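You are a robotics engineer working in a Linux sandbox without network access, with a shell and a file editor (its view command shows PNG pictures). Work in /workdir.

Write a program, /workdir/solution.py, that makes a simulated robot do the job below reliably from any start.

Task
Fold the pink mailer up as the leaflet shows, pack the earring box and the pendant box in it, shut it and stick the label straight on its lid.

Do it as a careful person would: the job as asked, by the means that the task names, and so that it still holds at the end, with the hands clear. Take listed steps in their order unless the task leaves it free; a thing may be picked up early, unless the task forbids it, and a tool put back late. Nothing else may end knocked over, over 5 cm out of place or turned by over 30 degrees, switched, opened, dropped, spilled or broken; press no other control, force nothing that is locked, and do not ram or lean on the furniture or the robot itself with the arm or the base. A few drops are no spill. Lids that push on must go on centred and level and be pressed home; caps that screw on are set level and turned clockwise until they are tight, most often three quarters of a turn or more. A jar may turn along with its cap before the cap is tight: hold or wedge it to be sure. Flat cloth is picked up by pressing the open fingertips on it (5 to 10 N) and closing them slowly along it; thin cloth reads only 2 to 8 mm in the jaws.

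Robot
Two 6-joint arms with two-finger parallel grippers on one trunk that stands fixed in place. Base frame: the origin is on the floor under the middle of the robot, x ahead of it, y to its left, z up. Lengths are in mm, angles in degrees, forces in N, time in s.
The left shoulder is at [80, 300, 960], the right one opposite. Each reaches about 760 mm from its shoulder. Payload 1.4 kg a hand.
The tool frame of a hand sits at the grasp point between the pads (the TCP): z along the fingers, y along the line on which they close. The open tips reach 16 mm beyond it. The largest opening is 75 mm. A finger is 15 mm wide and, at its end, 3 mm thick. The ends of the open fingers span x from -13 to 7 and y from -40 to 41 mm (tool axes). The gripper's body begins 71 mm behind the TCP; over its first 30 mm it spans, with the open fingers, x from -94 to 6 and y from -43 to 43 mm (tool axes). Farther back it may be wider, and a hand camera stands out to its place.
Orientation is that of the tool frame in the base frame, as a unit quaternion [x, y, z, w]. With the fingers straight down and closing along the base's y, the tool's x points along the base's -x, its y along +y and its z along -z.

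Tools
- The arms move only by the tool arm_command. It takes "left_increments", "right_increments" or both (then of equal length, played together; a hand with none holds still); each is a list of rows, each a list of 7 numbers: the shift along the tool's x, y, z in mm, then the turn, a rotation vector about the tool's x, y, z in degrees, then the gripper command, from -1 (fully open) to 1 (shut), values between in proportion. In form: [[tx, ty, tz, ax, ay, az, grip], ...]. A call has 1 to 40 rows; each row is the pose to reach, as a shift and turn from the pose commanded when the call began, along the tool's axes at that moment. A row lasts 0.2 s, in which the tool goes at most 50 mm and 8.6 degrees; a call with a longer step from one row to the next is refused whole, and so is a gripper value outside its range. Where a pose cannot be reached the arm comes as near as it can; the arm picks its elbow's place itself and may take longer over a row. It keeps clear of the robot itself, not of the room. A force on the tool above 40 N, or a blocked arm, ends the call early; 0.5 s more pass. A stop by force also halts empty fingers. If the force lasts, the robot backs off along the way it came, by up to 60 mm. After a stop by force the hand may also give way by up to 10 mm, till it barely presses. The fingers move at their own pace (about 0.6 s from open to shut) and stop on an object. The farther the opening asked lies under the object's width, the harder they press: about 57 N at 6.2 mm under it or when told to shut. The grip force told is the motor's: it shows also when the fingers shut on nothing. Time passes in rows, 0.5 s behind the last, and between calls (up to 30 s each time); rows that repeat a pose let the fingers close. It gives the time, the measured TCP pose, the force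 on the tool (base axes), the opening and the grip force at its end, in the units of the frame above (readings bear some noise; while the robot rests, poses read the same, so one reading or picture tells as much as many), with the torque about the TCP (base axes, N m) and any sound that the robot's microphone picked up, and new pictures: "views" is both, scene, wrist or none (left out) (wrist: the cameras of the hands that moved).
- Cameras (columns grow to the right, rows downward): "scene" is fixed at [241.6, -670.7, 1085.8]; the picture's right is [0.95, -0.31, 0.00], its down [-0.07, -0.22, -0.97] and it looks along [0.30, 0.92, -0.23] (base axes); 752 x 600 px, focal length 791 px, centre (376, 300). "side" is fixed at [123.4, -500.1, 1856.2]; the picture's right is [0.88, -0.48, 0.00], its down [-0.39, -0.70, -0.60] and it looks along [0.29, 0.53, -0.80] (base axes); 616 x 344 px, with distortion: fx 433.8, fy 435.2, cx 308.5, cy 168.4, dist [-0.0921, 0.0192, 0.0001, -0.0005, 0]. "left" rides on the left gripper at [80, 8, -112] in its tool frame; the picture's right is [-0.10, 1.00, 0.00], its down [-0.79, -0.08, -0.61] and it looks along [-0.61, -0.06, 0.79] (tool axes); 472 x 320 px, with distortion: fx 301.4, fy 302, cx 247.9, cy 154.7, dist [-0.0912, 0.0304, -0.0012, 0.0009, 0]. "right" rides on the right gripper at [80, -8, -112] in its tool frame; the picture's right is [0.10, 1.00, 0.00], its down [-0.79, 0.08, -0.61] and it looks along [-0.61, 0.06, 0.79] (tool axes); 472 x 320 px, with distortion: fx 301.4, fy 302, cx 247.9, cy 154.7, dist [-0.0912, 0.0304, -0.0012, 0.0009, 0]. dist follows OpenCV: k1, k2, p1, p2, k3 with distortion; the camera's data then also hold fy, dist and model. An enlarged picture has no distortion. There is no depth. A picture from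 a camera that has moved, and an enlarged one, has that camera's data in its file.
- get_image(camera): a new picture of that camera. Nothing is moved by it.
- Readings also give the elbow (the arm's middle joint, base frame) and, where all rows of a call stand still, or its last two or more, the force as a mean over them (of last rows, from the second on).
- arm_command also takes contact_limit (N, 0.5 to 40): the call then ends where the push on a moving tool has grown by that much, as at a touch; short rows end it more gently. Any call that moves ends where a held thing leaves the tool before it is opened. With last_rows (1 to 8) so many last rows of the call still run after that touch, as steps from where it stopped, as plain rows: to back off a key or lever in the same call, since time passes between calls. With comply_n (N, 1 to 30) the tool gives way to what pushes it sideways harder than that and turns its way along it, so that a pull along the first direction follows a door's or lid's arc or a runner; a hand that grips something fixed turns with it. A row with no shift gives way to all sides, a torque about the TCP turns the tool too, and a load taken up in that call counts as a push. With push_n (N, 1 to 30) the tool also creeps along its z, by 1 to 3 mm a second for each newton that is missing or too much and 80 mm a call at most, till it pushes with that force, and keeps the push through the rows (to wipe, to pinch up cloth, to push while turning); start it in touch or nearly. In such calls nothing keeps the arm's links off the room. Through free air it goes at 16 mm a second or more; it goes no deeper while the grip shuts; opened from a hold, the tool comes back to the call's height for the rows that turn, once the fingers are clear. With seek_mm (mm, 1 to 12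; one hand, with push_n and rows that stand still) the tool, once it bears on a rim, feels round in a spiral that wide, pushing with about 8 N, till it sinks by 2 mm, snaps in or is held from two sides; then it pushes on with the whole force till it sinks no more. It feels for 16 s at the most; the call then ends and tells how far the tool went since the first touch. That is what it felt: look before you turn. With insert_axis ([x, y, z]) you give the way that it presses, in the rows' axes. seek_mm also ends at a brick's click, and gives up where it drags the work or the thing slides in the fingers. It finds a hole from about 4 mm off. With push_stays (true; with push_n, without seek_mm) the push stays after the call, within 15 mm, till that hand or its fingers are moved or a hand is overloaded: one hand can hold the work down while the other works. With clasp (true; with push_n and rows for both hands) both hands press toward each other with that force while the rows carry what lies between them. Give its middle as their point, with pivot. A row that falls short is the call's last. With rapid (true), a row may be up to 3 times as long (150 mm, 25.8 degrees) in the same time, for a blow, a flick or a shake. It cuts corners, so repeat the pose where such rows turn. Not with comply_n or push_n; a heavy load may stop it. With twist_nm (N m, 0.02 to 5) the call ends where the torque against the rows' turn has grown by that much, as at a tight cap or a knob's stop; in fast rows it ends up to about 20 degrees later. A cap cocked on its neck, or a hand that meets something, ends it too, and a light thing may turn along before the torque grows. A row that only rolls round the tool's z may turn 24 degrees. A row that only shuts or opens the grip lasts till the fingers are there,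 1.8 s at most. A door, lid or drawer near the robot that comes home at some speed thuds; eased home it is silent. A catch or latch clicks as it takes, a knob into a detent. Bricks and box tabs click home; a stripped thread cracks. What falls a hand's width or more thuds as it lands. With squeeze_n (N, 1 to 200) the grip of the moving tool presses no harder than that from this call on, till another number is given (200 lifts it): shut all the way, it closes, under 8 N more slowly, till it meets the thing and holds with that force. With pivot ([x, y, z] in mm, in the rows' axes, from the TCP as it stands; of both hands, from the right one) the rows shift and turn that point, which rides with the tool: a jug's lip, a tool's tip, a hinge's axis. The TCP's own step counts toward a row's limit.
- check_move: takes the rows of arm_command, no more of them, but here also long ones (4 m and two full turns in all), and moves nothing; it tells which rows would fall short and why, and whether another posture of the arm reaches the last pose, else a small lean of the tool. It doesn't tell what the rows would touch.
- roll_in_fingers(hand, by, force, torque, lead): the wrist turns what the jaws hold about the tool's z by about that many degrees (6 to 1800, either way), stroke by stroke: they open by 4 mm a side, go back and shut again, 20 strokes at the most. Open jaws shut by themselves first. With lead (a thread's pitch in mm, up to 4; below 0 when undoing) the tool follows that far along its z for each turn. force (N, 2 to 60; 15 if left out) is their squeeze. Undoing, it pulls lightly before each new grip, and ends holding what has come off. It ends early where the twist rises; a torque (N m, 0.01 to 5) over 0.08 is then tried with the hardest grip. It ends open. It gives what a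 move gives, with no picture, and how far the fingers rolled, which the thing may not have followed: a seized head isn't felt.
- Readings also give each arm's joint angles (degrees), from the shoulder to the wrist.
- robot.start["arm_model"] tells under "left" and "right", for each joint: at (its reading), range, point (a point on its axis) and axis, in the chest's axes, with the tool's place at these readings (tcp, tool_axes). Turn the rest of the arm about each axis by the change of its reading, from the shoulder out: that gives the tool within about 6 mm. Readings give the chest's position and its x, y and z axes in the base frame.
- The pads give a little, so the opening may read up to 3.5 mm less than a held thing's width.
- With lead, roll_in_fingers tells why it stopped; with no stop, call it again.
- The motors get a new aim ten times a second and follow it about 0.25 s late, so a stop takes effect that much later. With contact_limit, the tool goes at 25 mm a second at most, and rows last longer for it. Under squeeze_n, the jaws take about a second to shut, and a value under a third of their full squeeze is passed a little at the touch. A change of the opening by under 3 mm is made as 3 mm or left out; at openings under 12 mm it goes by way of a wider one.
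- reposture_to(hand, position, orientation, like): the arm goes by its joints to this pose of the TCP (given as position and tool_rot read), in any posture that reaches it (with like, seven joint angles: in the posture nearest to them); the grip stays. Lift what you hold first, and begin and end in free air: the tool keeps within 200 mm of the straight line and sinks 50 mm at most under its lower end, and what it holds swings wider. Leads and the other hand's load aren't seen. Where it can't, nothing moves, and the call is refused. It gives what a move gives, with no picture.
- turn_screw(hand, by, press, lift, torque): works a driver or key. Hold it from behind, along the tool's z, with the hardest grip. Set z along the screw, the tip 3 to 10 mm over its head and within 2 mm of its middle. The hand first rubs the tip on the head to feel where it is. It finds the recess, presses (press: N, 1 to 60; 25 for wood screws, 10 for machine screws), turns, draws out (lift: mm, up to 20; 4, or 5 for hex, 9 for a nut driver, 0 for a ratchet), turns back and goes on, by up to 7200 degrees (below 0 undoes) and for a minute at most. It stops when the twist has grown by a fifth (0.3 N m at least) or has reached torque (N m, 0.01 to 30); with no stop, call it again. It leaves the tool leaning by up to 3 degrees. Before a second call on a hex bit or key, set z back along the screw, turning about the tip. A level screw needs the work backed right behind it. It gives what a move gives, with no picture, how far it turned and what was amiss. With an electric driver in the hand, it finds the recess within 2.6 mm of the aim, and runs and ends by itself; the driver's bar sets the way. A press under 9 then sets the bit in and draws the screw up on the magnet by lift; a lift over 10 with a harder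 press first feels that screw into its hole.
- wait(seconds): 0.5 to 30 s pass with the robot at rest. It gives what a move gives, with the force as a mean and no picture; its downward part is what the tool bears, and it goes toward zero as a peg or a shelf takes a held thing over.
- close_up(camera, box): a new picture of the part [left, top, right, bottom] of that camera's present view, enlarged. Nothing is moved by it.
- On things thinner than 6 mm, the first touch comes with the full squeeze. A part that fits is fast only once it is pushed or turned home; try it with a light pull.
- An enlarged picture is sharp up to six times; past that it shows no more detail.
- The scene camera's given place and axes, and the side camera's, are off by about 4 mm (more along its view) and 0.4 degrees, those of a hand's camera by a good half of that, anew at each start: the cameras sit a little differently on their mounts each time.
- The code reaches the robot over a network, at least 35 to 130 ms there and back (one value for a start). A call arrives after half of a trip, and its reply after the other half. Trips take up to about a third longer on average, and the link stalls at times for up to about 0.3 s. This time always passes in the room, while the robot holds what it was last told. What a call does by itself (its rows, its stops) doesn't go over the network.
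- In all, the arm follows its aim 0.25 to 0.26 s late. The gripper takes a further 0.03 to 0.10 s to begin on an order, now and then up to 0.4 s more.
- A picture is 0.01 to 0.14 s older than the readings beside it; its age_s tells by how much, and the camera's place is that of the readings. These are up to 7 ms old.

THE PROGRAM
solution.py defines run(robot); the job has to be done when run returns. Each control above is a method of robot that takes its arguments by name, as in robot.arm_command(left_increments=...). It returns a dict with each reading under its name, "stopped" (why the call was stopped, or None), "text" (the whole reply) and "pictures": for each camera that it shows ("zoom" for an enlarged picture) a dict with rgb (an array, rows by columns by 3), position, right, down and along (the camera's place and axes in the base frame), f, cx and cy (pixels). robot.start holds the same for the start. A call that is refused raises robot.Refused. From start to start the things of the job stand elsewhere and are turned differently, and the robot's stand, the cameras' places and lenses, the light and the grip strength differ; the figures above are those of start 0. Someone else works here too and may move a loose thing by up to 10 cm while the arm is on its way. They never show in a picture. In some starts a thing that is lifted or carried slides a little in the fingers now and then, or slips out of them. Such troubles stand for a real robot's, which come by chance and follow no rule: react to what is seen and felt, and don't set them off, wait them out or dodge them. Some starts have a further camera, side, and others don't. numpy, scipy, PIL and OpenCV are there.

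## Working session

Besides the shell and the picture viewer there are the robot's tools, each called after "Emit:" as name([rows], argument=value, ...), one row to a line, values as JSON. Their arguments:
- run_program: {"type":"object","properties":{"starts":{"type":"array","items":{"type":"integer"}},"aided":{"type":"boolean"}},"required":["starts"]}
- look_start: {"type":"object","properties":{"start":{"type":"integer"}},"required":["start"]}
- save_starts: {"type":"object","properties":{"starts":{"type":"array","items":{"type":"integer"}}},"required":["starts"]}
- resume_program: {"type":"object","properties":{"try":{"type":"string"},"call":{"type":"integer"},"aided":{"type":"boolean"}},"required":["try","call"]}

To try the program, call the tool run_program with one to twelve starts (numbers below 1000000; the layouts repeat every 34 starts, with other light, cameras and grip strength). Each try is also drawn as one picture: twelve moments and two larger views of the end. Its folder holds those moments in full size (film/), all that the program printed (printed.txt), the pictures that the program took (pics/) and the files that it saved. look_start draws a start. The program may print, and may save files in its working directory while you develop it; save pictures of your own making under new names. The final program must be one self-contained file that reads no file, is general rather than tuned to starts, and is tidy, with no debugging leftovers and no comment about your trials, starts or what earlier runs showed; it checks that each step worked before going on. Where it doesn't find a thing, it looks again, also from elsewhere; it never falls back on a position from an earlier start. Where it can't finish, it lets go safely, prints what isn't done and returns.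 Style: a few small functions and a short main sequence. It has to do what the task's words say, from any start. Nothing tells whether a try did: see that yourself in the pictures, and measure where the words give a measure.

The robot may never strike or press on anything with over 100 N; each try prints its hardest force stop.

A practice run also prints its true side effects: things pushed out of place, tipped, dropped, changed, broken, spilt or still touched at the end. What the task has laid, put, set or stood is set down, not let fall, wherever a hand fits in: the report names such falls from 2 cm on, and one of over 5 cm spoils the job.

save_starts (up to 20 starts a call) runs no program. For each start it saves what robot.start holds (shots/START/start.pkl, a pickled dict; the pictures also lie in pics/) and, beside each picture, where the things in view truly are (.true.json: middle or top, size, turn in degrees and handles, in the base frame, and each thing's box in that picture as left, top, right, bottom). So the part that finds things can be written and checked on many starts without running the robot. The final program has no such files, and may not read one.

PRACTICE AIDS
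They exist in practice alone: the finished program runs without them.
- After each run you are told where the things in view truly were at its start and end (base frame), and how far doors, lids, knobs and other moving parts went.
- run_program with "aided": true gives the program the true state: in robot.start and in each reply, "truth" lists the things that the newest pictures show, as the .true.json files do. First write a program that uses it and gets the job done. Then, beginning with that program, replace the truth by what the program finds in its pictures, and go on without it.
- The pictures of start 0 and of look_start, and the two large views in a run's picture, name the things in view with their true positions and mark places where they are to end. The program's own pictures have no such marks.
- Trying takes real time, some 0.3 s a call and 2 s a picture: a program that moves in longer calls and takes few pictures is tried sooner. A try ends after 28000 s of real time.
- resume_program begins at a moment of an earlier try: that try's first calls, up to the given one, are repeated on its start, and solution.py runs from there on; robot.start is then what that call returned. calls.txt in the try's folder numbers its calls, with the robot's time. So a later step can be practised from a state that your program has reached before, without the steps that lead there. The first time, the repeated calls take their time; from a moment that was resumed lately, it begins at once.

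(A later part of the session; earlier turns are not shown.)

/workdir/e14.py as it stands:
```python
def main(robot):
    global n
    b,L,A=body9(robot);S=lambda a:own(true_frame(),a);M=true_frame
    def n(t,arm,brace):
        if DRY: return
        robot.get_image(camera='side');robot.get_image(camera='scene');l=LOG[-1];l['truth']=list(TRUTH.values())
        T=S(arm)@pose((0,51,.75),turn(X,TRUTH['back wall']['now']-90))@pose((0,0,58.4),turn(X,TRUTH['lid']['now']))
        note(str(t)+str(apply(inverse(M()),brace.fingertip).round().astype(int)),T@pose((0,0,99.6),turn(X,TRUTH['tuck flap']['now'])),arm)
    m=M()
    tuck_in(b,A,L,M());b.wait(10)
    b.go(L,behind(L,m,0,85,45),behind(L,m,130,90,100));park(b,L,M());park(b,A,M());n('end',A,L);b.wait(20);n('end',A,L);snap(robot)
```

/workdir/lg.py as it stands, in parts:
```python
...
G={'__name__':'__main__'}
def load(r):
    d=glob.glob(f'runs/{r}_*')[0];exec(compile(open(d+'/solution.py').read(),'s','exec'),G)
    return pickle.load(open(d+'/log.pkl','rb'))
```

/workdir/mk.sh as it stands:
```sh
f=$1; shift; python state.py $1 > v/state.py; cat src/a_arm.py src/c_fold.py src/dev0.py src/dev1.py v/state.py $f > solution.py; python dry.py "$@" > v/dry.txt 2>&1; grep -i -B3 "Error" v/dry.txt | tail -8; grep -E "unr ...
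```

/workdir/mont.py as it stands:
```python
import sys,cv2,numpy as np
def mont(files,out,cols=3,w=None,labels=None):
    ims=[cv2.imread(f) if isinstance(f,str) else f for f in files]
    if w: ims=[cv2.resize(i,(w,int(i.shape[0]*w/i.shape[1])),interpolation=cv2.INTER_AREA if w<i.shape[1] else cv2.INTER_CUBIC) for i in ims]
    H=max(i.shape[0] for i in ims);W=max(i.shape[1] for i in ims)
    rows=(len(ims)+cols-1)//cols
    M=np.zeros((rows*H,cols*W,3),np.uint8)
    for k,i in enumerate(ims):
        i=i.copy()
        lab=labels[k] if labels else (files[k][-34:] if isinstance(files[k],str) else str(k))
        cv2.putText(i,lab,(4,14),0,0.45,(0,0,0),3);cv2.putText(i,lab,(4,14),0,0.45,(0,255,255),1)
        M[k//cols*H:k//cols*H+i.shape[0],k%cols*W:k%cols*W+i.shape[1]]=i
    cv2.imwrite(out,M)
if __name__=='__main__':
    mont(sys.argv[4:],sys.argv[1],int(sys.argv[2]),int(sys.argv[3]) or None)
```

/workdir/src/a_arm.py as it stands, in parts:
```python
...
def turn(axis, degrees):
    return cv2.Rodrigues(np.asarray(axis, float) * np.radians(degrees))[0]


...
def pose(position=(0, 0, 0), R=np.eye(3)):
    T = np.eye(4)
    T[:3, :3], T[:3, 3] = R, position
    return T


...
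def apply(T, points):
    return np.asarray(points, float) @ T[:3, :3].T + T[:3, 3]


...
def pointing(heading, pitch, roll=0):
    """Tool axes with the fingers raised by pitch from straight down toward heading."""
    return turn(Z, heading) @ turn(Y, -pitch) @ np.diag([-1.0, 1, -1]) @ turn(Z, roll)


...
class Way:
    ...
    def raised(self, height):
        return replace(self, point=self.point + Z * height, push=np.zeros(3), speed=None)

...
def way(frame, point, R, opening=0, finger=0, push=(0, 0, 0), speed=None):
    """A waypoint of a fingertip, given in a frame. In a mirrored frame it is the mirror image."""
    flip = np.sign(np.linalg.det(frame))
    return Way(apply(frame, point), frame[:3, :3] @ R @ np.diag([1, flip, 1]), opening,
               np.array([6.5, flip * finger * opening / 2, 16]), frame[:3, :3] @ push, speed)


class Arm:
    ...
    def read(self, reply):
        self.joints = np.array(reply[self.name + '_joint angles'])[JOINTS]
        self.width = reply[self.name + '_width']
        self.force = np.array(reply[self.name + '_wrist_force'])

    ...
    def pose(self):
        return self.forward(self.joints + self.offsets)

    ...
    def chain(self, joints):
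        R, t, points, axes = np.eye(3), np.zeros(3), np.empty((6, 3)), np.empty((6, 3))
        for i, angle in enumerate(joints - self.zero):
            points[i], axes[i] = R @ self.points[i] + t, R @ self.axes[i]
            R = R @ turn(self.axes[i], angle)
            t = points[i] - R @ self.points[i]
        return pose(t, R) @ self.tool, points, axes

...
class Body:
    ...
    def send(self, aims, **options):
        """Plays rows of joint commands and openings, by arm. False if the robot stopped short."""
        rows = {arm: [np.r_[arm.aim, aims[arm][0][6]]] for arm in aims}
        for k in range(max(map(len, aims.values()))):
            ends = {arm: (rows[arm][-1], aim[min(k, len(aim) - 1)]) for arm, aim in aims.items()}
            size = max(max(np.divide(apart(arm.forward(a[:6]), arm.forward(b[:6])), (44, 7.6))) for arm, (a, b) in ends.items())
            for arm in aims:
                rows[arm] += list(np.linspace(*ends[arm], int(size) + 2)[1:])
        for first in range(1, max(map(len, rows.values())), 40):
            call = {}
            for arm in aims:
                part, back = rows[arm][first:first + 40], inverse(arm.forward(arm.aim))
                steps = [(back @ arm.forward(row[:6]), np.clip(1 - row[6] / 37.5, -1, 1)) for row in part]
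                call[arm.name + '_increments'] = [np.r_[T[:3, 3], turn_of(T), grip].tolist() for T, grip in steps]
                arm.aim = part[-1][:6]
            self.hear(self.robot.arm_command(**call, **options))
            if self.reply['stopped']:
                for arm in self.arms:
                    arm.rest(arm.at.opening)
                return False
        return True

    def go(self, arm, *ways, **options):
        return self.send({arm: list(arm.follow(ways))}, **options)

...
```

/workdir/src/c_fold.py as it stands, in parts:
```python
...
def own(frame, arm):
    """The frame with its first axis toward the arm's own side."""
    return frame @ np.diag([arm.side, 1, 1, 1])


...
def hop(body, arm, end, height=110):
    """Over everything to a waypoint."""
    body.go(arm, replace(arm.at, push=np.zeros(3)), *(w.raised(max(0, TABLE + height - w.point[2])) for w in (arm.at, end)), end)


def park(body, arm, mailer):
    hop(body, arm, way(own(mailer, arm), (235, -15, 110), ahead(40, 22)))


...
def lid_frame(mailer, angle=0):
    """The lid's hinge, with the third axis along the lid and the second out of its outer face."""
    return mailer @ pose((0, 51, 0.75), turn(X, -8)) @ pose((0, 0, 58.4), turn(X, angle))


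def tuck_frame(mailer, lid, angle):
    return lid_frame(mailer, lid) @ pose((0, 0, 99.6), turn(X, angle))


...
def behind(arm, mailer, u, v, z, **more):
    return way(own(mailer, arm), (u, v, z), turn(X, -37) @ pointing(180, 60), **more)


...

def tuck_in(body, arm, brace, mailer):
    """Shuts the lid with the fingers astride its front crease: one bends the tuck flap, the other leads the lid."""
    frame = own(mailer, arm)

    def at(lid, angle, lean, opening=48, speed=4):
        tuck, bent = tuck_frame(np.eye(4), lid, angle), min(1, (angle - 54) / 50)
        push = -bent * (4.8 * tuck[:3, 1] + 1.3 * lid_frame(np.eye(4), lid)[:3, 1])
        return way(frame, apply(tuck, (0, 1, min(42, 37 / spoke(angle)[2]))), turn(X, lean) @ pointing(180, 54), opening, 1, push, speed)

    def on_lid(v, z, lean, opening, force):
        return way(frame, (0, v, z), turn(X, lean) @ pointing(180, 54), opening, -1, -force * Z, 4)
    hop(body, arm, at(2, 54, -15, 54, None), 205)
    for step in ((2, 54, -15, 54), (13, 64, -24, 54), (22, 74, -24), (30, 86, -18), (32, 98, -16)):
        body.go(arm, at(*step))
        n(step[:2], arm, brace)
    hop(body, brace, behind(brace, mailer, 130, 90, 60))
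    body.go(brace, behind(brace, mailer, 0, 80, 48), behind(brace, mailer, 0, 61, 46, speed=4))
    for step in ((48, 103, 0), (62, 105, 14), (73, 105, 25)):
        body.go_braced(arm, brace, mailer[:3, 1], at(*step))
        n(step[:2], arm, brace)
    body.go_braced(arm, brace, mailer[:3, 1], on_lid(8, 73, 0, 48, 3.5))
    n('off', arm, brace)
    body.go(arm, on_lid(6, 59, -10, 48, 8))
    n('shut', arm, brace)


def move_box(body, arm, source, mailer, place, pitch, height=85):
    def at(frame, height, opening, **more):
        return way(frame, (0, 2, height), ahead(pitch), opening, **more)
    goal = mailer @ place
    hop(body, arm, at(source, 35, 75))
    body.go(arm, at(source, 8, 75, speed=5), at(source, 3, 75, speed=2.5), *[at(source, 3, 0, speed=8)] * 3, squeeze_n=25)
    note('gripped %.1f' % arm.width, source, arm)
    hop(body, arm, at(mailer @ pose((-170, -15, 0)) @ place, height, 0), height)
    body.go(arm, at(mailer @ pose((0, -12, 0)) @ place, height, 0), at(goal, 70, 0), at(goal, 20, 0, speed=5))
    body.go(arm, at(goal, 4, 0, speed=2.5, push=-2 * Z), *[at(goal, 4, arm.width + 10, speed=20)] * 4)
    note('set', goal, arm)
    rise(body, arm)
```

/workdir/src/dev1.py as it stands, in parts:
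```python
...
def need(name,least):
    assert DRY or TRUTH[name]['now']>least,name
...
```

Emit:
resume_program(try="060_start9", call=176, aided=true)

```text
start 9: the program ran to its end; ended at 615 s after 45 calls; force stops 0; side effects: mailer lid is still touched; mailer flap is still touched; picture: runs/062_start9/film.png
truly, at the start (base frame, mm): pink mailer middle [398.0, 17.0, 741.0], turned -76.0 degrees; earring box middle [448.0, 272.0, 749.0], turned 8.0 degrees; pink mailer inside top [402.0, 18.0, 742.0], turned -76.0 degrees; pendant box middle [369.0, 354.0, 749.0], turned 118.0 degrees; label middle [578.0, -217.0, 802.0], turned -81.0 degrees; black clay slug middle [435.0, -420.0, 747.0], turned -90.0 degrees; white clay slug middle [435.0, -485.0, 747.0], turned -90.0 degrees; pink mailer left inner wall middle [355.0, 183.0, 741.0], turned to -0.0 degrees (shut 90.0, open 0.0); pink mailer left front ear middle [297.0, 95.0, 741.0], turned to -0.0 degrees (shut 90.0, open 0.0); pink mailer left wall top middle [363.0, 154.0, 741.0], turned to -0.0 degrees (shut 90.0, open 0.0); pink mailer left outer wall middle [370.0, 124.0, 741.0], turned to -0.0 degrees (shut 90.0, open 0.0); purple clay slug middle [505.0, -425.0, 747.0], turned -90.0 degrees; pink clay slug middle [505.0, -490.0, 747.0], turned -90.0 degrees; pink mailer left back ear middle [449.0, 134.0, 741.0], turned to 0.0 degrees (shut 90.0, open 0.0); pink mailer front wall middle [321.0, -3.0, 741.0], turned to 0.0 degrees (shut 90.0, open 0.0); daisy clay bead middle [435.0, 370.0, 748.0], turned -90.0 degrees
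truly, at the end (base frame, mm): pink mailer middle [382.0, -125.0, 790.0], turned -167.0 degrees; label middle [578.0, -217.0, 802.0], turned -81.0 degrees; pink mailer tuck flap middle [409.0, -222.0, 844.0], turned to 172.0 degrees (shut 90.0, open 0.0); pink mailer lid middle [406.0, -218.0, 820.0], turned to 45.0 degrees (shut 90.0, open 0.0); pink mailer right lid wing middle [332.0, -215.0, 835.0], turned to 90.8 degrees (shut 90.0, open 0.0); pink mailer left lid wing middle [472.0, -182.0, 822.0], turned to 91.8 degrees (shut 90.0, open 0.0); pink mailer right wall top middle [319.0, -189.0, 830.0], turned to 80.5 degrees (shut 90.0, open 0.0); pink mailer front wall middle [386.0, -119.0, 848.0], turned to 89.5 degrees (shut 90.0, open 0.0); pink mailer left wall top middle [472.0, -154.0, 815.0], turned to 82.9 degrees (shut 90.0, open 0.0); pink mailer back wall middle [391.0, -178.0, 761.0], turned to 82.5 degrees (shut 90.0, open 0.0); pink mailer right inner wall middle [315.0, -166.0, 814.0], turned to 98.7 degrees (shut 90.0, open 0.0); pink mailer right outer wall middle [310.0, -166.0, 814.0], turned to 89.6 degrees (shut 90.0, open 0.0); pink mailer right back ear middle [314.0, -185.0, 787.0], turned to 89.7 degrees (shut 90.0, open 0.0); pink mailer left inner wall middle [462.0, -132.0, 800.0], turned to 96.3 degrees (shut 90.0, open 0.0); pink mailer left outer wall middle [467.0, -130.0, 799.0], turned to 89.5 degrees (shut 90.0, open 0.0); pink mailer left back ear middle [466.0, -149.0, 772.0], turned to 89.8 degrees (shut 90.0, open 0.0)
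truly, parts that move: pink mailer left inner wall turns from 90 (shut) to 0 (open) degrees: -0 at the start, -0 to 96.9 on the way, 96.3 at the end; pink mailer left front ear turns from 90 (shut) to 0 (open) degrees: -0 at the start, -0 to 89.4 on the way, 89.4 at the end; pink mailer left wall top turns from 90 (shut) to 0 (open) degrees: -0 at the start, -0 to 82.9 on the way, 82.9 at the end; pink mailer left outer wall turns from 90 (shut) to 0 (open) degrees: -0 at the start, -0 to 89.6 on the way, 89.5 at the end; pink mailer left back ear turns from 90 (shut) to 0 (open) degrees: 0 at the start, 0 to 89.8 on the way, 89.8 at the end; pink mailer front wall turns from 90 (shut) to 0 (open) degrees: 0 at the start, 0 to 89.5 on the way, 89.5 at the end; pink mailer right wall top turns from 90 (shut) to 0 (open) degrees: 80.5 at the start, 80.5 to 80.5 on the way, 80.5 at the end; pink mailer right lid wing turns from 90 (shut) to 0 (open) degrees: 91 at the start, 90.8 to 91 on the way, 90.8 at the end
182 (2, 54)[-235  -17  108] [-1  3 44] M377,-5,741,-84,0 F90 B82 Tk53 lFE89 rFE83 lBE90 rBE90 lO90 lT82 lI97 rO90 rT80 rI83 lW92 rW91
185 (13, 64)[-235  -17  109] [ 2  0 44] B83 Lid12 Tk66
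188 (22, 74)[-235  -17  109] [ 2  2 39] B85 Lid18 Tk85
191 (30, 86)[-235  -17  108] [ 2  2 37] B88 Lid23 Tk101 lBE89
194 (32, 98)[-235  -17  109] [ 2  2 37] Lid26 Tk119
199 (48, 103)[ 0 54 43] [ 4  1 57] Lid25 Tk128 lT83
202 (62, 105)[ 0 53 43] [ 4  0 57] B89 Lid34 Tk133
205 (73, 105)[-1 55 43] [ 4  1 57] B85 Lid51 Tk131 lI96
208 off[ 6 56 40] [  4 -44  36] M384,-1,741,-80,0 B90 Lid58 Tk127
211 shut[ 6 61 39] [  5 -52  35] M385,-1,748,-80,8 B83 Lid68 lBE90 rBE89
217 end[ -38 -355  114] [ -1 -85  77] M381,-124,790,-166,56 B82 Lid45 Tk172 rBE90
220 end[ -29 -357  112] [ -1 -85  77] M382,-125,790,-167,57
```

```bash
cd /workdir && cat lg.py | head -20; cat tips.py; ls runs/062_start9/pics | head -30
```

```text
import pickle,glob,sys,numpy as np
G={'__name__':'__main__'}
def load(r):
    d=glob.glob(f'runs/{r}_*')[0];exec(compile(open(d+'/solution.py').read(),'s','exec'),G)
    return pickle.load(open(d+'/log.pkl','rb'))
from lg import *
L=load(sys.argv[1]);a0,a1=int(sys.argv[2]),int(sys.argv[3]);np.set_printoptions(precision=1,suppress=True,linewidth=200)
arms=[G['Arm'](h,L[0]) for h in('left','right')]
arms[1].offsets=np.array([0.62,0.19,-0.3,0.36,1.87,-2.42]);arms[0].offsets=np.array([1.22,-1.65,2.79,-3.69,1.26,-0.47])
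for l in L:
    for t in l.get('truth',[]): G['TRUTH'][t['name'].replace('pink mailer ','')]=t
    if 'left_joint angles' not in l or not a0<=l['n']<=a1: continue
    M=G['true_frame']();o=[]
    for a in arms:
        a.read(l);o+=[G['apply'](G['inverse'](M)@a.pose,(6.5,0,16)),a.force@M[:3,:3]]
    print(l['n'],'%.1f'%l['time_s'],*o,G['ang'](l))
228_side.json
228_side.png
229_scene.json
229_scene.png
232_side.json
232_side.png
233_scene.json
233_scene.png
235_side.json
235_side.png
236_scene.json
236_scene.png
238_side.json
238_side.png
239_scene.json
239_scene.png
241_side.json
241_side.png
242_scene.json
242_scene.png
244_side.json
244_side.png
245_scene.json
245_scene.png
249_side.json
249_side.png
250_scene.json
250_scene.png
252_side.json
252_side.png
```

```bash
cd /workdir && cat > err.py <<'E'
# per call: planned push, estimated real force from the joint lag, tip error (mailer frame)
from lg import *
L=load(sys.argv[1]);a0,a1=int(sys.argv[2]),int(sys.argv[3]);np.set_printoptions(precision=1,suppress=True,linewidth=200)
arms=[G['Arm'](h,L[0]) for h in('left','right')];last=[None,None]
for l in L:
    for t in l.get('truth',[]): G['TRUTH'][t['name'].replace('pink mailer ','')]=t
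    if l['call']!='arm_command' or not a0<=l['n']<=a1: continue
    M=G['true_frame']()
    for i,(a,s) in enumerate(zip(arms,l['state'])):
        if a.name+'_increments' not in l['kw']: continue
        aim,trend,goal,a.offsets,P,R,op,tip,push=map(np.array,s);a.read(l);T,pts,ax=a.chain(a.joints+a.offsets);p=G['apply'](T,tip)
        print(l['n'],a.name[0],'push',push@M[:3,:3],'err',(p-P)@M[:3,:3],'rot',G['turn_of'](T[:3,:3]@R.T)@M[:3,:3],'lag',aim-a.joints,'trend',trend)
E
python err.py 062 178 212; python mont.py v/a.jpg 3 500 runs/062_start9/pics/{235,241,244,249,252,255}_side.png
```

```text
179 r push [0. 0. 0.] err [-0.6  1.   3.6] rot [ 0.8 -0.1 -0. ] lag [ 0.1  1.4  0.6 -0.7 -1.1  0.6] trend [ 1.  1.  1. -1. -1.  1.]
180 r push [0. 0. 0.] err [-0.8  1.7  3.6] rot [ 0.9 -0.1 -0. ] lag [ 0.1  1.4  0.6 -0.5 -1.1  0.6] trend [ 1.  1.  1. -1. -1.  1.]
183 r push [-0.  -0.6 -0.9] err [ 2.  -4.4 -1.1] rot [-1.  -1.  -0.2] lag [ 0.3  1.5 -0.   0.8 -0.8  0.2] trend [ 1.  1.  1.  1. -1.  1.]
186 r push [ 0.  -0.6 -2. ] err [ 1.9 -2.7 -5.4] rot [-1.2 -0.9 -0.3] lag [ 0.4 -1.2  0.5 -0.9  0.6  0. ] trend [ 1.  -1.   1.  -1.  -0.7  1. ]
189 r push [ 0.   0.2 -3.2] err [ 1.9 -1.6 -6. ] rot [-0.6 -0.9  0. ] lag [ 0.2 -1.   0.9 -1.6  2.5  0.2] trend [ 1. -1.  1. -1.  1.  1.]
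192 r push [-0.   1.2 -4. ] err [ 2.4  3.3 -8.6] rot [ 0.5 -1.5 -0.2] lag [-0.  -1.1  1.1 -1.8  2.6 -0.1] trend [ 1. -1.  1. -1.  1.  1.]
195 l push [0. 0. 0.] err [-0.3  2.9  0.5] rot [ 1.2  0.1 -0.2] lag [ 0.3  1.2  0.6 -0.4 -1.  -0.4] trend [ 1.  1.  1. -1. -1. -1.]
196 l push [0. 0. 0.] err [-1.  -0.2 -2.7] rot [-0.8 -0.   0. ] lag [ 0.4 -2.1  1.2 -1.7  1.1  0.9] trend [ 1. -1.  1. -1.  1.  1.]
197 l push [-0.  -1.5  0. ] err [ 0.2 -7.2 -3.3] rot [-1.9  0.5 -0. ] lag [ 0.3 -1.5  0.2  0.3  0.3  0.2] trend [ 1. -1.  1. -1.  1.  1.]
197 r push [ 0.   2.8 -3.6] err [ 4.5 14.9 -3.5] rot [ 3.1 -1.4 -1.3] lag [ 0.2 -0.8  0.8 -0.8  2.   0.1] trend [ 1. -1.  1. -1.  1.  1.]
200 l push [-0.  -2.7  0. ] err [-0.5 -8.5 -3.4] rot [-2.3  0.7 -0.1] lag [ 0.6 -1.3  0.5  1.  -0.2  0.6] trend [ 1. -1.  1. -1.  1.  1.]
200 r push [ 0.   3.7 -2.8] err [ 4.5 19.8  5.9] rot [ 4.2 -1.  -1.7] lag [ 0.1 -0.5  0.9 -1.7  1.8 -0.8] trend [ 1. -1.  1. -1.  1. -1.]
203 l push [-0.  -3.5  0. ] err [-0.5 -6.4 -3.3] rot [-1.9  0.6  0.1] lag [ 0.9 -1.3  0.7  2.  -0.7  0.7] trend [ 1. -1.  1. -1.  1.  1.]
203 r push [-0.   4.2 -2. ] err [ 4.5 19.6  7.9] rot [ 3.9 -0.7 -2.2] lag [ 0.1  1.5  0.5 -1.9  1.8 -0.9] trend [ 1.  1.  1. -1.  1. -1.]
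206 l push [0. 0. 0.] err [-0.9  2.8 -5.8] rot [0.5 0.7 0.6] lag [ 0.3 -1.6  0.1  0.6 -0.2  0. ] trend [ 1. -1.  1. -1.  1.  1.]
206 r push [ 0.   0.  -3.5] err [ 0.1 13.4  7.5] rot [ 3.  -0.  -0.6] lag [-0.   2.3  0.4  4.3 -0.2  1.6] trend [-1.  1. -1.  1. -1.  1.]
209 r push [ 0.  0. -8.] err [ 1.7 30.1 20. ] rot [ 6.4  0.5 -0.9] lag [0.7 4.6 2.4 6.3 2.7 2.2] trend [-1.  1. -1.  1. -1.  1.]
```

View /workdir/v/a.jpg

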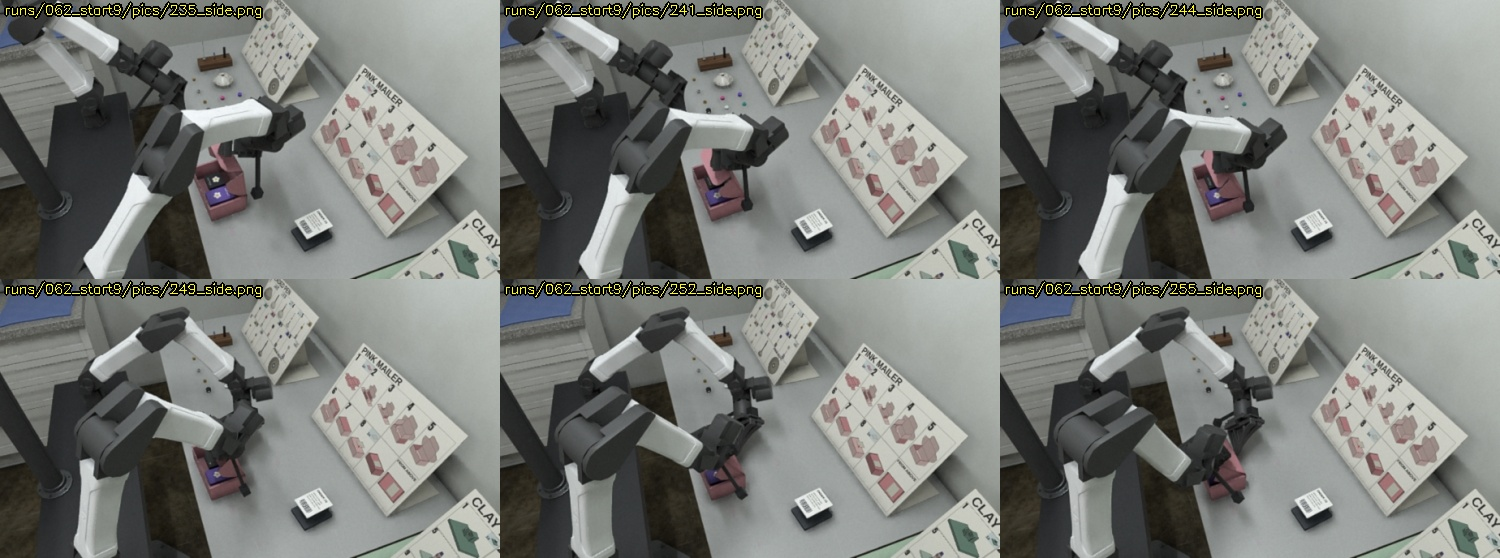

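```bash
cd /workdir && python - <<'E'
import re
s=open('src/c_fold.py').read()
a=s.index('def tuck_in');b=s.index('def move_box')
s=s[:a]+'''def tuck_in(body, arm, brace, mailer):
    """Shuts the lid with the fingers astride its front crease: one bends the tuck flap, the other leads the lid."""
    frame = own(mailer, arm)

    def at(lid, angle, on_tuck, on_lid, clear=0, force=1.0, speed=4):
        top, tuck = lid_frame(np.eye(4), lid), tuck_frame(np.eye(4), lid, angle)
        front, rear = apply(tuck, (0, 1, on_tuck)), apply(top, (0, 1 + clear, on_lid))
        push = -force * (90 / on_tuck * tuck[:3, 1] + 170 / on_lid * top[:3, 1])
        lean = np.degrees(np.arctan2(*(rear - front)[:0:-1]))
        return way(frame, front - 4 * Y * min(1, lid / 25), turn(X, lean) @ pointing(180, 54), np.linalg.norm(rear - front), 1, push, speed)

    def on_lid(v, z, lean, opening, force):
        return way(frame, (0, v, z), turn(X, lean) @ pointing(180, 54), opening, -1, -force * Z, 4)
    hop(body, arm, at(2, 54, 42, 116, 19, 0, None), 205)
    for step in ((13, 64, 41, 92, 11, 0.2), (22, 76, 38, 79, 0, 0.4), (30, 96, 36, 66, 0, 0.8), (45, 106, 34, 56), (60, 110, 33, 46), (76, 110, 32, 38)):
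        body.go(arm, at(*step))
        n(step[:2], arm, brace)
    body.go(arm, on_lid(19, 68, -5, 66, 4.5))
    n('off', arm, brace)
    body.go(arm, on_lid(19, 59, -14, 66, 9))
    n('shut', arm, brace)


'''+s[b:]
open('src/c_fold.py','w').write(s)
s=open('e14.py').read()
s=s.replace("b.go(L,behind(L,m,0,85,45),behind(L,m,130,90,100));park(b,L,M());park(b,A,M())","need('lid',88);b.go(A,replace(A.at,push=0*Z,R=m[:3,:3]@turn(X,-30)@pointing(180,54),opening=10),replace(A.at.raised(60),R=m[:3,:3]@turn(X,-30)@pointing(180,54),opening=10,speed=4));park(b,A,M())")
open('e14.py','w').write(s)
E
sh mk.sh e14.py 060:176
```

```text
(no output)
```

Emit:
resume_program(try="060_start9", call=176, aided=true)

```text
start 9: the program crashed; ended at 566 s after 28 calls; force stops 0; side effects: mailer lid is still touched; mailer flap is still touched; picture: runs/063_start9/film.png
truly, at the start (base frame, mm): pink mailer middle [398.0, 17.0, 741.0], turned -76.0 degrees; earring box middle [448.0, 272.0, 749.0], turned 8.0 degrees; pink mailer inside top [402.0, 18.0, 742.0], turned -76.0 degrees; pendant box middle [369.0, 354.0, 749.0], turned 118.0 degrees; label middle [578.0, -217.0, 802.0], turned -81.0 degrees; black clay slug middle [435.0, -420.0, 747.0], turned -90.0 degrees; white clay slug middle [435.0, -485.0, 747.0], turned -90.0 degrees; pink mailer left inner wall middle [355.0, 183.0, 741.0], turned to -0.0 degrees (shut 90.0, open 0.0); pink mailer left front ear middle [297.0, 95.0, 741.0], turned to -0.0 degrees (shut 90.0, open 0.0); pink mailer left wall top middle [363.0, 154.0, 741.0], turned to -0.0 degrees (shut 90.0, open 0.0); pink mailer left outer wall middle [370.0, 124.0, 741.0], turned to -0.0 degrees (shut 90.0, open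 0.0); purple clay slug middle [505.0, -425.0, 747.0], turned -90.0 degrees; pink clay slug middle [505.0, -490.0, 747.0], turned -90.0 degrees; pink mailer left back ear middle [449.0, 134.0, 741.0], turned to 0.0 degrees (shut 90.0, open 0.0); pink mailer front wall middle [321.0, -3.0, 741.0], turned to 0.0 degrees (shut 90.0, open 0.0); daisy clay bead middle [435.0, 370.0, 748.0], turned -90.0 degrees
truly, at the end (base frame, mm): pink mailer middle [381.0, -4.0, 749.0], turned -84.0 degrees; earring box middle [380.0, 37.0, 759.0], turned -84.0 degrees; pendant box middle [382.0, -20.0, 759.0], turned 95.0 degrees; label middle [578.0, -217.0, 802.0], turned -81.0 degrees; pink mailer lid middle [406.0, -2.0, 823.0], turned to 74.0 degrees (shut 90.0, open 0.0); pink mailer tuck flap middle [361.0, -7.0, 824.0], turned to 115.4 degrees (shut 90.0, open 0.0); pink mailer right lid wing middle [401.0, -75.0, 806.0], turned to 90.9 degrees (shut 90.0, open 0.0); pink mailer right wall top middle [399.0, -82.0, 807.0], turned to 80.5 degrees (shut 90.0, open 0.0); pink mailer front wall middle [335.0, -9.0, 785.0], turned to 89.5 degrees (shut 90.0, open 0.0); pink mailer back wall middle [439.0, 2.0, 769.0], turned to 82.5 degrees (shut 90.0, open 0.0); pink mailer left lid wing middle [386.0, 68.0, 806.0], turned to 91.9 degrees (shut 90.0, open 0.0); pink mailer right inner wall middle [394.0, -79.0, 779.0], turned to 98.7 degrees (shut 90.0, open 0.0); pink mailer right outer wall middle [394.0, -84.0, 778.0], turned to 89.6 degrees (shut 90.0, open 0.0); pink mailer left wall top middle [382.0, 75.0, 807.0], turned to 82.9 degrees (shut 90.0, open 0.0); pink mailer right back ear middle [426.0, -78.0, 773.0], turned to 89.7 degrees (shut 90.0, open 0.0); pink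 mailer left inner wall middle [378.0, 72.0, 779.0], turned to 96.3 degrees (shut 90.0, open 0.0)
truly, parts that move: pink mailer left inner wall turns from 90 (shut) to 0 (open) degrees: -0 at the start, -0 to 96.9 on the way, 96.3 at the end; pink mailer left front ear turns from 90 (shut) to 0 (open) degrees: -0 at the start, -0 to 89.4 on the way, 89.4 at the end; pink mailer left wall top turns from 90 (shut) to 0 (open) degrees: -0 at the start, -0 to 82.9 on the way, 82.9 at the end; pink mailer left outer wall turns from 90 (shut) to 0 (open) degrees: -0 at the start, -0 to 89.6 on the way, 89.5 at the end; pink mailer left back ear turns from 90 (shut) to 0 (open) degrees: 0 at the start, 0 to 89.8 on the way, 89.7 at the end; pink mailer front wall turns from 90 (shut) to 0 (open) degrees: 0 at the start, 0 to 89.5 on the way, 89.5 at the end; pink mailer right wall top turns from 90 (shut) to 0 (open) degrees: 80.5 at the start, 80.5 to 80.5 on the way, 80.5 at the end; pink mailer right lid wing turns from 90 (shut) to 0 (open) degrees: 91 at the start, 90.9 to 91 on the way, 90.9 at the end
182 (13, 64)[-235  -17  109] [ 1  0 46] M377,-5,741,-84,0 F90 B83 Lid12 Tk64 lFE89 rFE83 lBE90 rBE90 lO90 lT82 lI97 rO90 rT80 rI83 lW92 rW91
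185 (22, 76)[-235  -17  109] [ 1  2 39] B87 Lid17 Tk80 lBE89 rBE89
188 (30, 96)[-235  -17  108] [ 1  2 33] B90 Lid25 Tk94 lBE90 lT83
191 (45, 106)[-235  -17  109] [ 0  3 33] B91 Lid38 Tk110
194 (60, 110)[-235  -18  109] [ 2  3 36] M378,-5,741,-84,0 Lid50 Tk122
197 (76, 110)[-235  -20  109] [ 1  3 37] M380,-5,741,-84,0 B89 Lid67 Tk119 lBE89 lI96
200 off[-235  -21  109] [  2 -66  32] M381,-5,741,-84,0 B88 Lid64 Tk116 lBE90
203 shut[-235  -21  109] [  1 -70  33] M382,-5,749,-84,9 B83 Lid74 rBE90
Traceback (most recent call last):
  File "solution.py", line 476, in run
    try: main(robot)
         ~~~~^^^^^^^
  File "solution.py", line 525, in main
    need('lid',88);b.go(A,replace(A.at,push=0*Z,R=m[:3,:3]@turn(X,-30)@pointing(180,54),opening=10),replace(A.at.raised(60),R=m[:3,:3]@turn(X,-30)@pointing(180,54),opening=10,speed=4));park(b,A,M());n('end',A,L);b.wait(20);n('end',A,L);snap(robot)
    ~~~~^^^^^^^^^^
  File "solution.py", line 501, in need
    assert DRY or TRUTH[name]['now']>least,name
           ^^^^^^^^^^^^^^^^^^^^^^^^^^^^^^^
AssertionError: lid
```

```bash
cd /workdir && python - <<'E'
s=open('src/c_fold.py').read()
s=s.replace("(45, 106, 34, 56), (60, 110, 33, 46), (76, 110, 32, 38))","(45, 102, 34, 58), (60, 102, 33, 50), (77, 104, 31, 42))")
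s=s.replace('''    body.go(arm, on_lid(19, 68, -5, 66, 4.5))
''','''    body.go(arm, on_lid(10, 75, 0, 64, (0, -1.5, -3.5)), on_lid(4, 70, -5, 75, (0, -1.5, -3.5)))
''').replace("on_lid(19, 59, -14, 66, 9)","on_lid(0, 58, -10, 75, (0, -0.5, -7))").replace("-1, -force * Z, 4)","-1, force, 4)")
open('src/c_fold.py','w').write(s)
E
sh mk.sh e14.py 060:176
```

```text
(no output)
```

Emit:
resume_program(try="060_start9", call=176, aided=true)

```text
start 9: the program crashed; ended at 568 s after 28 calls; force stops 0; side effects: mailer lid is still touched; mailer flap is still touched; picture: runs/064_start9/film.png
truly, at the start (base frame, mm): pink mailer middle [398.0, 17.0, 741.0], turned -76.0 degrees; earring box middle [448.0, 272.0, 749.0], turned 8.0 degrees; pink mailer inside top [402.0, 18.0, 742.0], turned -76.0 degrees; pendant box middle [369.0, 354.0, 749.0], turned 118.0 degrees; label middle [578.0, -217.0, 802.0], turned -81.0 degrees; black clay slug middle [435.0, -420.0, 747.0], turned -90.0 degrees; white clay slug middle [435.0, -485.0, 747.0], turned -90.0 degrees; pink mailer left inner wall middle [355.0, 183.0, 741.0], turned to -0.0 degrees (shut 90.0, open 0.0); pink mailer left front ear middle [297.0, 95.0, 741.0], turned to -0.0 degrees (shut 90.0, open 0.0); pink mailer left wall top middle [363.0, 154.0, 741.0], turned to -0.0 degrees (shut 90.0, open 0.0); pink mailer left outer wall middle [370.0, 124.0, 741.0], turned to -0.0 degrees (shut 90.0, open 0.0); purple clay slug middle [505.0, -425.0, 747.0], turned -90.0 degrees; pink clay slug middle [505.0, -490.0, 747.0], turned -90.0 degrees; pink mailer left back ear middle [449.0, 134.0, 741.0], turned to 0.0 degrees (shut 90.0, open 0.0); pink mailer front wall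 middle [321.0, -3.0, 741.0], turned to 0.0 degrees (shut 90.0, open 0.0); daisy clay bead middle [435.0, 370.0, 748.0], turned -90.0 degrees
truly, at the end (base frame, mm): pink mailer middle [359.0, -3.0, 741.0], turned -84.0 degrees; pendant box middle [358.0, -19.0, 751.0], turned 94.0 degrees; label middle [578.0, -217.0, 802.0], turned -81.0 degrees; pink mailer lid middle [365.0, -2.0, 823.0], turned to 59.6 degrees (shut 90.0, open 0.0); pink mailer tuck flap middle [319.0, -7.0, 822.0], turned to 112.3 degrees (shut 90.0, open 0.0); pink mailer right lid wing middle [361.0, -75.0, 805.0], turned to 90.9 degrees (shut 90.0, open 0.0); pink mailer right wall top middle [367.0, -81.0, 799.0], turned to 80.5 degrees (shut 90.0, open 0.0); pink mailer front wall middle [309.0, -8.0, 770.0], turned to 91.3 degrees (shut 90.0, open 0.0); pink mailer back wall middle [409.0, 2.0, 770.0], turned to 91.3 degrees (shut 90.0, open 0.0); pink mailer left lid wing middle [347.0, 68.0, 805.0], turned to 91.9 degrees (shut 90.0, open 0.0); pink mailer right inner wall middle [366.0, -78.0, 772.0], turned to 98.7 degrees (shut 90.0, open 0.0); pink mailer right outer wall middle [367.0, -83.0, 770.0], turned to 89.6 degrees (shut 90.0, open 0.0); pink mailer left wall top middle [351.0, 76.0, 799.0], turned to 82.9 degrees (shut 90.0, open 0.0); pink mailer left inner wall middle [352.0, 73.0, 771.0], turned to 96.3 degrees (shut 90.0, open 0.0); pink mailer left outer wall middle [351.0, 78.0, 770.0], turned to 89.6 degrees (shut 90.0, open 0.0); pink mailer left back ear middle [380.0, 78.0, 768.0], turned to 89.5 degrees (shut 90.0, open 0.0)
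truly, parts that move: pink mailer left inner wall turns from 90 (shut) to 0 (open) degrees: -0 at the start, -0 to 96.9 on the way, 96.3 at the end; pink mailer left front ear turns from 90 (shut) to 0 (open) degrees: -0 at the start, -0 to 89.5 on the way, 89.5 at the end; pink mailer left wall top turns from 90 (shut) to 0 (open) degrees: -0 at the start, -0 to 82.9 on the way, 82.9 at the end; pink mailer left outer wall turns from 90 (shut) to 0 (open) degrees: -0 at the start, -0 to 89.6 on the way, 89.6 at the end; pink mailer left back ear turns from 90 (shut) to 0 (open) degrees: 0 at the start, 0 to 89.8 on the way, 89.5 at the end; pink mailer front wall turns from 90 (shut) to 0 (open) degrees: 0 at the start, 0 to 91.3 on the way, 91.3 at the end; pink mailer right wall top turns from 90 (shut) to 0 (open) degrees: 80.5 at the start, 80.5 to 80.5 on the way, 80.5 at the end; pink mailer right lid wing turns from 90 (shut) to 0 (open) degrees: 91 at the start, 90.9 to 91 on the way, 90.9 at the end
182 (13, 64)[-235  -17  109] [ 1  0 46] M377,-5,741,-84,0 F90 B83 Lid12 Tk63 lFE89 rFE83 lBE90 rBE90 lO90 lT82 lI97 rO90 rT80 rI83 lW92 rW91
185 (22, 76)[-235  -17  109] [ 1  2 38] B87 Lid17 Tk81 lBE89 rBE89
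188 (30, 96)[-235  -17  108] [ 1  3 34] B91 Lid24 Tk100 lBE90 lT83
191 (45, 102)[-235  -17  109] [ 2  2 34] Lid38 Tk108 lFE90 lI96
194 (60, 102)[-235  -14  109] [ 2  2 42] M374,-6,741,-84,0 Lid45 Tk120
197 (77, 104)[-235  -15  109] [ 2  2 46] M375,-6,741,-84,0 Lid60 Tk125 lFE89
200 off[-236  -14  109] [ -2 -55  24] F89 Lid58 Tk105
203 shut[-231    2  109] [  2 -70  33] M359,-3,741,-84,0 F91 Lid60 Tk112 lFE90
Traceback (most recent call last):
  File "solution.py", line 476, in run
    try: main(robot)
         ~~~~^^^^^^^
  File "solution.py", line 525, in main
    need('lid',88);b.go(A,replace(A.at,push=0*Z,R=m[:3,:3]@turn(X,-30)@pointing(180,54),opening=10),replace(A.at.raised(60),R=m[:3,:3]@turn(X,-30)@pointing(180,54),opening=10,speed=4));park(b,A,M());n('end',A,L);b.wait(20);n('end',A,L);snap(robot)
    ~~~~^^^^^^^^^^
  File "solution.py", line 501, in need
    assert DRY or TRUTH[name]['now']>least,name
           ^^^^^^^^^^^^^^^^^^^^^^^^^^^^^^^
AssertionError: lid
```

```bash
cd /workdir && python err.py 063 180 212 | cut -c1-100; python err.py 064 180 212 | cut -c1-100
```

```text
180 r push [-0.  -0.5 -0.4] err [ 0.6 -2.1  1.6] rot [-0.5 -0.6 -0.2] lag [ 0.2  1.4  0.5  0.9 -0.9 
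183 r push [ 0.  -0.8 -1.2] err [ 1.1 -3.  -1.5] rot [-1.3 -0.4  0. ] lag [ 0.4 -1.5  1.2 -1.5  0.1 
186 r push [ 0.  -1.  -2.5] err [ 0.8 -7.3 -1.1] rot [-2.  -0.6  0.1] lag [ 0.2 -0.8  1.  -1.5  2.3 
189 r push [ 0.  -0.3 -3.4] err [ 0.5 -6.  -1.9] rot [-1.7 -0.6  0.1] lag [ 0.1 -0.7  1.3 -1.5  3.  
192 r push [-0.   0.3 -3.8] err [ 1.6 -0.  -2.9] rot [-0.4 -0.7 -0.3] lag [ 0.2 -0.7  1.3 -0.6  2.6 
195 r push [ 0.   1.1 -4.2] err [ 1.8  3.9 -1.5] rot [ 1.4 -0.8  0.2] lag [ 0.  -0.4  1.1 -0.   2.7 
198 r push [ 0.   0.  -4.5] err [ 1.9 15.4  4. ] rot [ 3.4 -0.5 -0.7] lag [ 0.1  2.3  0.5  5.2 -0.1 
201 r push [ 0.  0. -9.] err [ 1.6 24.4  8.9] rot [ 5.8 -0.3 -0.7] lag [0.3 4.3 1.5 7.  2.6 0.9] tre
180 r push [-0.  -0.5 -0.4] err [ 0.7 -1.4  2.3] rot [-0.3 -0.4 -0.2] lag [ 0.3  1.4  0.6  0.9 -0.7 
183 r push [ 0.  -0.8 -1.2] err [ 0.6 -2.7 -1.8] rot [-1.2 -0.5 -0. ] lag [ 0.3 -1.4  1.1 -1.2 -0.1 
186 r push [ 0.  -1.  -2.5] err [ 0.9 -7.5 -2.4] rot [-2.  -0.7 -0.1] lag [ 0.2 -0.8  0.7 -1.1  2.2 
189 r push [-0.  -0.3 -3.5] err [ 1.6 -5.4 -4. ] rot [-1.4 -0.6 -0. ] lag [ 0.2 -0.7  0.8 -0.8  2.8 
192 r push [ 0.   0.4 -3.9] err [ 2.2  1.5 -2.9] rot [-0.  -0.9 -0.4] lag [ 0.2 -0.7  1.4 -0.6  2.4 
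195 r push [-0.   1.4 -4.1] err [ 2.4  5.8 -2.1] rot [ 2.  -1.  -0.2] lag [-0.1 -0.4  0.8  0.4  2.2 
198 r push [ 0.  -1.5 -3.5] err [-0.9  4.1  1.8] rot [ 1.  -0.1 -0.1] lag [-0.1  2.1  0.4  5.1 -0.3 
201 r push [ 0.  -0.5 -7. ] err [-1.8 10.2  8.3] rot [ 1.8  0.8 -0.3] lag [0.2 3.4 1.4 5.4 3.  1.8] 
```

```bash
cd /workdir && python - <<'E'
import re
s=open('src/c_fold.py').read()
a=s.index('def tuck_in');b=s.index('def move_box')
s=s[:a]+'''def tuck_in(body, arm, brace, mailer):
    """Shuts the lid with the fingers astride its front crease: one bends the tuck flap, the other leads the lid."""
    frame = own(mailer, arm)

    def astride(front, rear, force, speed=4):
        lean = np.degrees(np.arctan2(*np.subtract(rear, front)[:0:-1]))
        return way(frame, front, turn(X, lean) @ pointing(180, 54), np.linalg.norm(np.subtract(rear, front)), 1, -force * Z, speed)

    def at(hinge, lid, angle, on_tuck, on_lid, clear=0, force=3.3, speed=4):
        top = pose((0, hinge, 59), turn(X, lid))
        return astride(apply(top @ pose((0, 0, 99.6), turn(X, angle)), (0, 1, on_tuck)), apply(top, (0, 1 + clear, on_lid)), force, speed)
    hop(body, arm, at(59, -6, 54, 42, 116, 19, 0, None), 205)
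    for step in ((58, 6, 64, 41, 92, 11, 0.8), (54, 16, 78, 38, 79, 0, 1.2), (51, 26, 96, 36, 66, 0, 2.3), (52, 40, 108, 34, 60, 0, 2.8), (52, 55, 112, 31, 56), (52, 70, 112, 28, 54), (52, 80, 108, 18, 52)):
        body.go(arm, at(*step))
        n(step[:3], arm, brace)
    body.go(arm, astride((0, -52, 76), (0, -5, 67), 3.3))
    n('off', arm, brace)
    body.go(arm, astride((0, -55, 66), (0, -12, 59), 4), astride((0, -45, 62), (0, -30, 59), 5))
    n('shut', arm, brace)


'''+s[b:]
open('src/c_fold.py','w').write(s)
s=open('e14.py').read()
s=s.replace("b.go(A,replace(A.at,push=0*Z,R=m[:3,:3]@turn(X,-30)@pointing(180,54),opening=10),replace(A.at.raised(60),R=m[:3,:3]@turn(X,-30)@pointing(180,54),opening=10,speed=4))","b.go(A,replace(A.at,push=0*Z),replace(A.at.raised(70),speed=4))")
open('e14.py','w').write(s)
E
sh mk.sh e14.py 060:176
```

```text
(no output)
```

Emit:
resume_program(try="060_start9", call=176, aided=true)

```text
start 9: the program ran to its end; ended at 600 s after 39 calls; force stops 0; side effects: none; picture: runs/065_start9/film.png
truly, at the start (base frame, mm): pink mailer middle [398.0, 17.0, 741.0], turned -76.0 degrees; earring box middle [448.0, 272.0, 749.0], turned 8.0 degrees; pink mailer inside top [402.0, 18.0, 742.0], turned -76.0 degrees; pendant box middle [369.0, 354.0, 749.0], turned 118.0 degrees; label middle [578.0, -217.0, 802.0], turned -81.0 degrees; black clay slug middle [435.0, -420.0, 747.0], turned -90.0 degrees; white clay slug middle [435.0, -485.0, 747.0], turned -90.0 degrees; pink mailer left inner wall middle [355.0, 183.0, 741.0], turned to -0.0 degrees (shut 90.0, open 0.0); pink mailer left front ear middle [297.0, 95.0, 741.0], turned to -0.0 degrees (shut 90.0, open 0.0); pink mailer left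 wall top middle [363.0, 154.0, 741.0], turned to -0.0 degrees (shut 90.0, open 0.0); pink mailer left outer wall middle [370.0, 124.0, 741.0], turned to -0.0 degrees (shut 90.0, open 0.0); purple clay slug middle [505.0, -425.0, 747.0], turned -90.0 degrees; pink clay slug middle [505.0, -490.0, 747.0], turned -90.0 degrees; pink mailer left back ear middle [449.0, 134.0, 741.0], turned to 0.0 degrees (shut 90.0, open 0.0); pink mailer front wall middle [321.0, -3.0, 741.0], turned to 0.0 degrees (shut 90.0, open 0.0); daisy clay bead middle [435.0, 370.0, 748.0], turned -90.0 degrees
truly, at the end (base frame, mm): pink mailer middle [381.0, -4.0, 741.0], turned -85.0 degrees; label middle [578.0, -217.0, 802.0], turned -81.0 degrees; pink mailer right wall top middle [388.0, -83.0, 799.0], turned to 80.5 degrees (shut 90.0, open 0.0); pink mailer left wall top middle [374.0, 74.0, 799.0], turned to 82.8 degrees (shut 90.0, open 0.0); pink mailer right outer wall middle [388.0, -85.0, 770.0], turned to 89.5 degrees (shut 90.0, open 0.0); pink mailer right front ear middle [356.0, -86.0, 771.0], turned to 89.4 degrees (shut 90.0, open 0.0); pink mailer right lid wing middle [396.0, -75.0, 775.0], turned to 90.9 degrees (shut 90.0, open 0.0); pink mailer left front ear middle [341.0, 71.0, 771.0], turned to 89.4 degrees (shut 90.0, open 0.0); pink mailer left outer wall middle [373.0, 76.0, 770.0], turned to 89.5 degrees (shut 90.0, open 0.0); pink mailer right back ear middle [420.0, -80.0, 771.0], turned to 89.4 degrees (shut 90.0, open 0.0); pink mailer left inner wall middle [374.0, 71.0, 771.0], turned to 96.4 degrees (shut 90.0, open 0.0); pink mailer left lid wing middle [383.0, 68.0, 775.0], turned to 91.9 degrees (shut 90.0, open 0.0); pink mailer left back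 ear middle [406.0, 77.0, 771.0], turned to 89.4 degrees (shut 90.0, open 0.0); daisy clay bead middle [435.0, 370.0, 748.0], turned -90.0 degrees; black clay slug middle [435.0, -420.0, 747.0], turned -90.0 degrees; label stand middle [580.0, -217.0, 771.0], turned -81.0 degrees
truly, parts that move: pink mailer left inner wall turns from 90 (shut) to 0 (open) degrees: -0 at the start, -0 to 96.9 on the way, 96.4 at the end; pink mailer left front ear turns from 90 (shut) to 0 (open) degrees: -0 at the start, -0 to 89.5 on the way, 89.4 at the end; pink mailer left wall top turns from 90 (shut) to 0 (open) degrees: -0 at the start, -0 to 82.8 on the way, 82.8 at the end; pink mailer left outer wall turns from 90 (shut) to 0 (open) degrees: -0 at the start, -0 to 89.6 on the way, 89.5 at the end; pink mailer left back ear turns from 90 (shut) to 0 (open) degrees: 0 at the start, 0 to 89.8 on the way, 89.4 at the end; pink mailer front wall turns from 90 (shut) to 0 (open) degrees: 0 at the start, 0 to 89.5 on the way, 82.9 at the end; pink mailer right wall top turns from 90 (shut) to 0 (open) degrees: 80.5 at the start, 80.5 to 80.5 on the way, 80.5 at the end; pink mailer right lid wing turns from 90 (shut) to 0 (open) degrees: 91 at the start, 90.9 to 91 on the way, 90.9 at the end
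182 (58, 6, 64)[-235  -17  109] [ 0  2 35] M377,-5,741,-84,0 F90 B83 Lid15 Tk66 lFE89 rFE83 lBE90 rBE90 lO90 lT82 lI97 rO90 rT80 rI83 lW92 rW91
185 (54, 16, 78)[-235  -17  109] [ 1  2 40] B87 Lid17 Tk84 lBE89 rBE89
188 (51, 26, 96)[-235  -17  108] [ 1  2 35] B90 Lid27 Tk98 lBE90 lT83
191 (52, 40, 108)[-234  -20  109] [ 2  1 32] M376,-5,741,-85,0 B91 Lid41 Tk108 lFE90
194 (52, 55, 112)[-235  -19  109] [ 2  2 27] M379,-5,741,-84,0 Lid60 Tk106 lFE89 lI96
197 (52, 70, 112)[-235  -19  109] [ 2  2 22] F89 B90 Lid77 Tk101
200 (52, 80, 108)[-235  -18  109] [ 2  1 15] F83 B88 Lid86 Tk91 lFE90 rFE89 lBE89
203 off[-235  -18  109] [ 3  4 -5] B85 Lid91 Tk86
206 shut[-235  -18  109] [ 1  2 -4] Lid98 Tk81
211 end[-235  -17  110] [234 -18 -61] B83 Lid100 Tk79 lFE89
214 end[-235  -17  110] [236 -18 -61]
```

```bash
cd /workdir && ls runs/065_start9/pics | tail -5; python mont.py v/a.jpg 2 700 $(ls runs/065_start9/pics/*.png | tail -3 | grep -v scene)
```

```text
264_side.png
265_scene.json
265_scene.png
266_zoom.json
266_zoom.png
```

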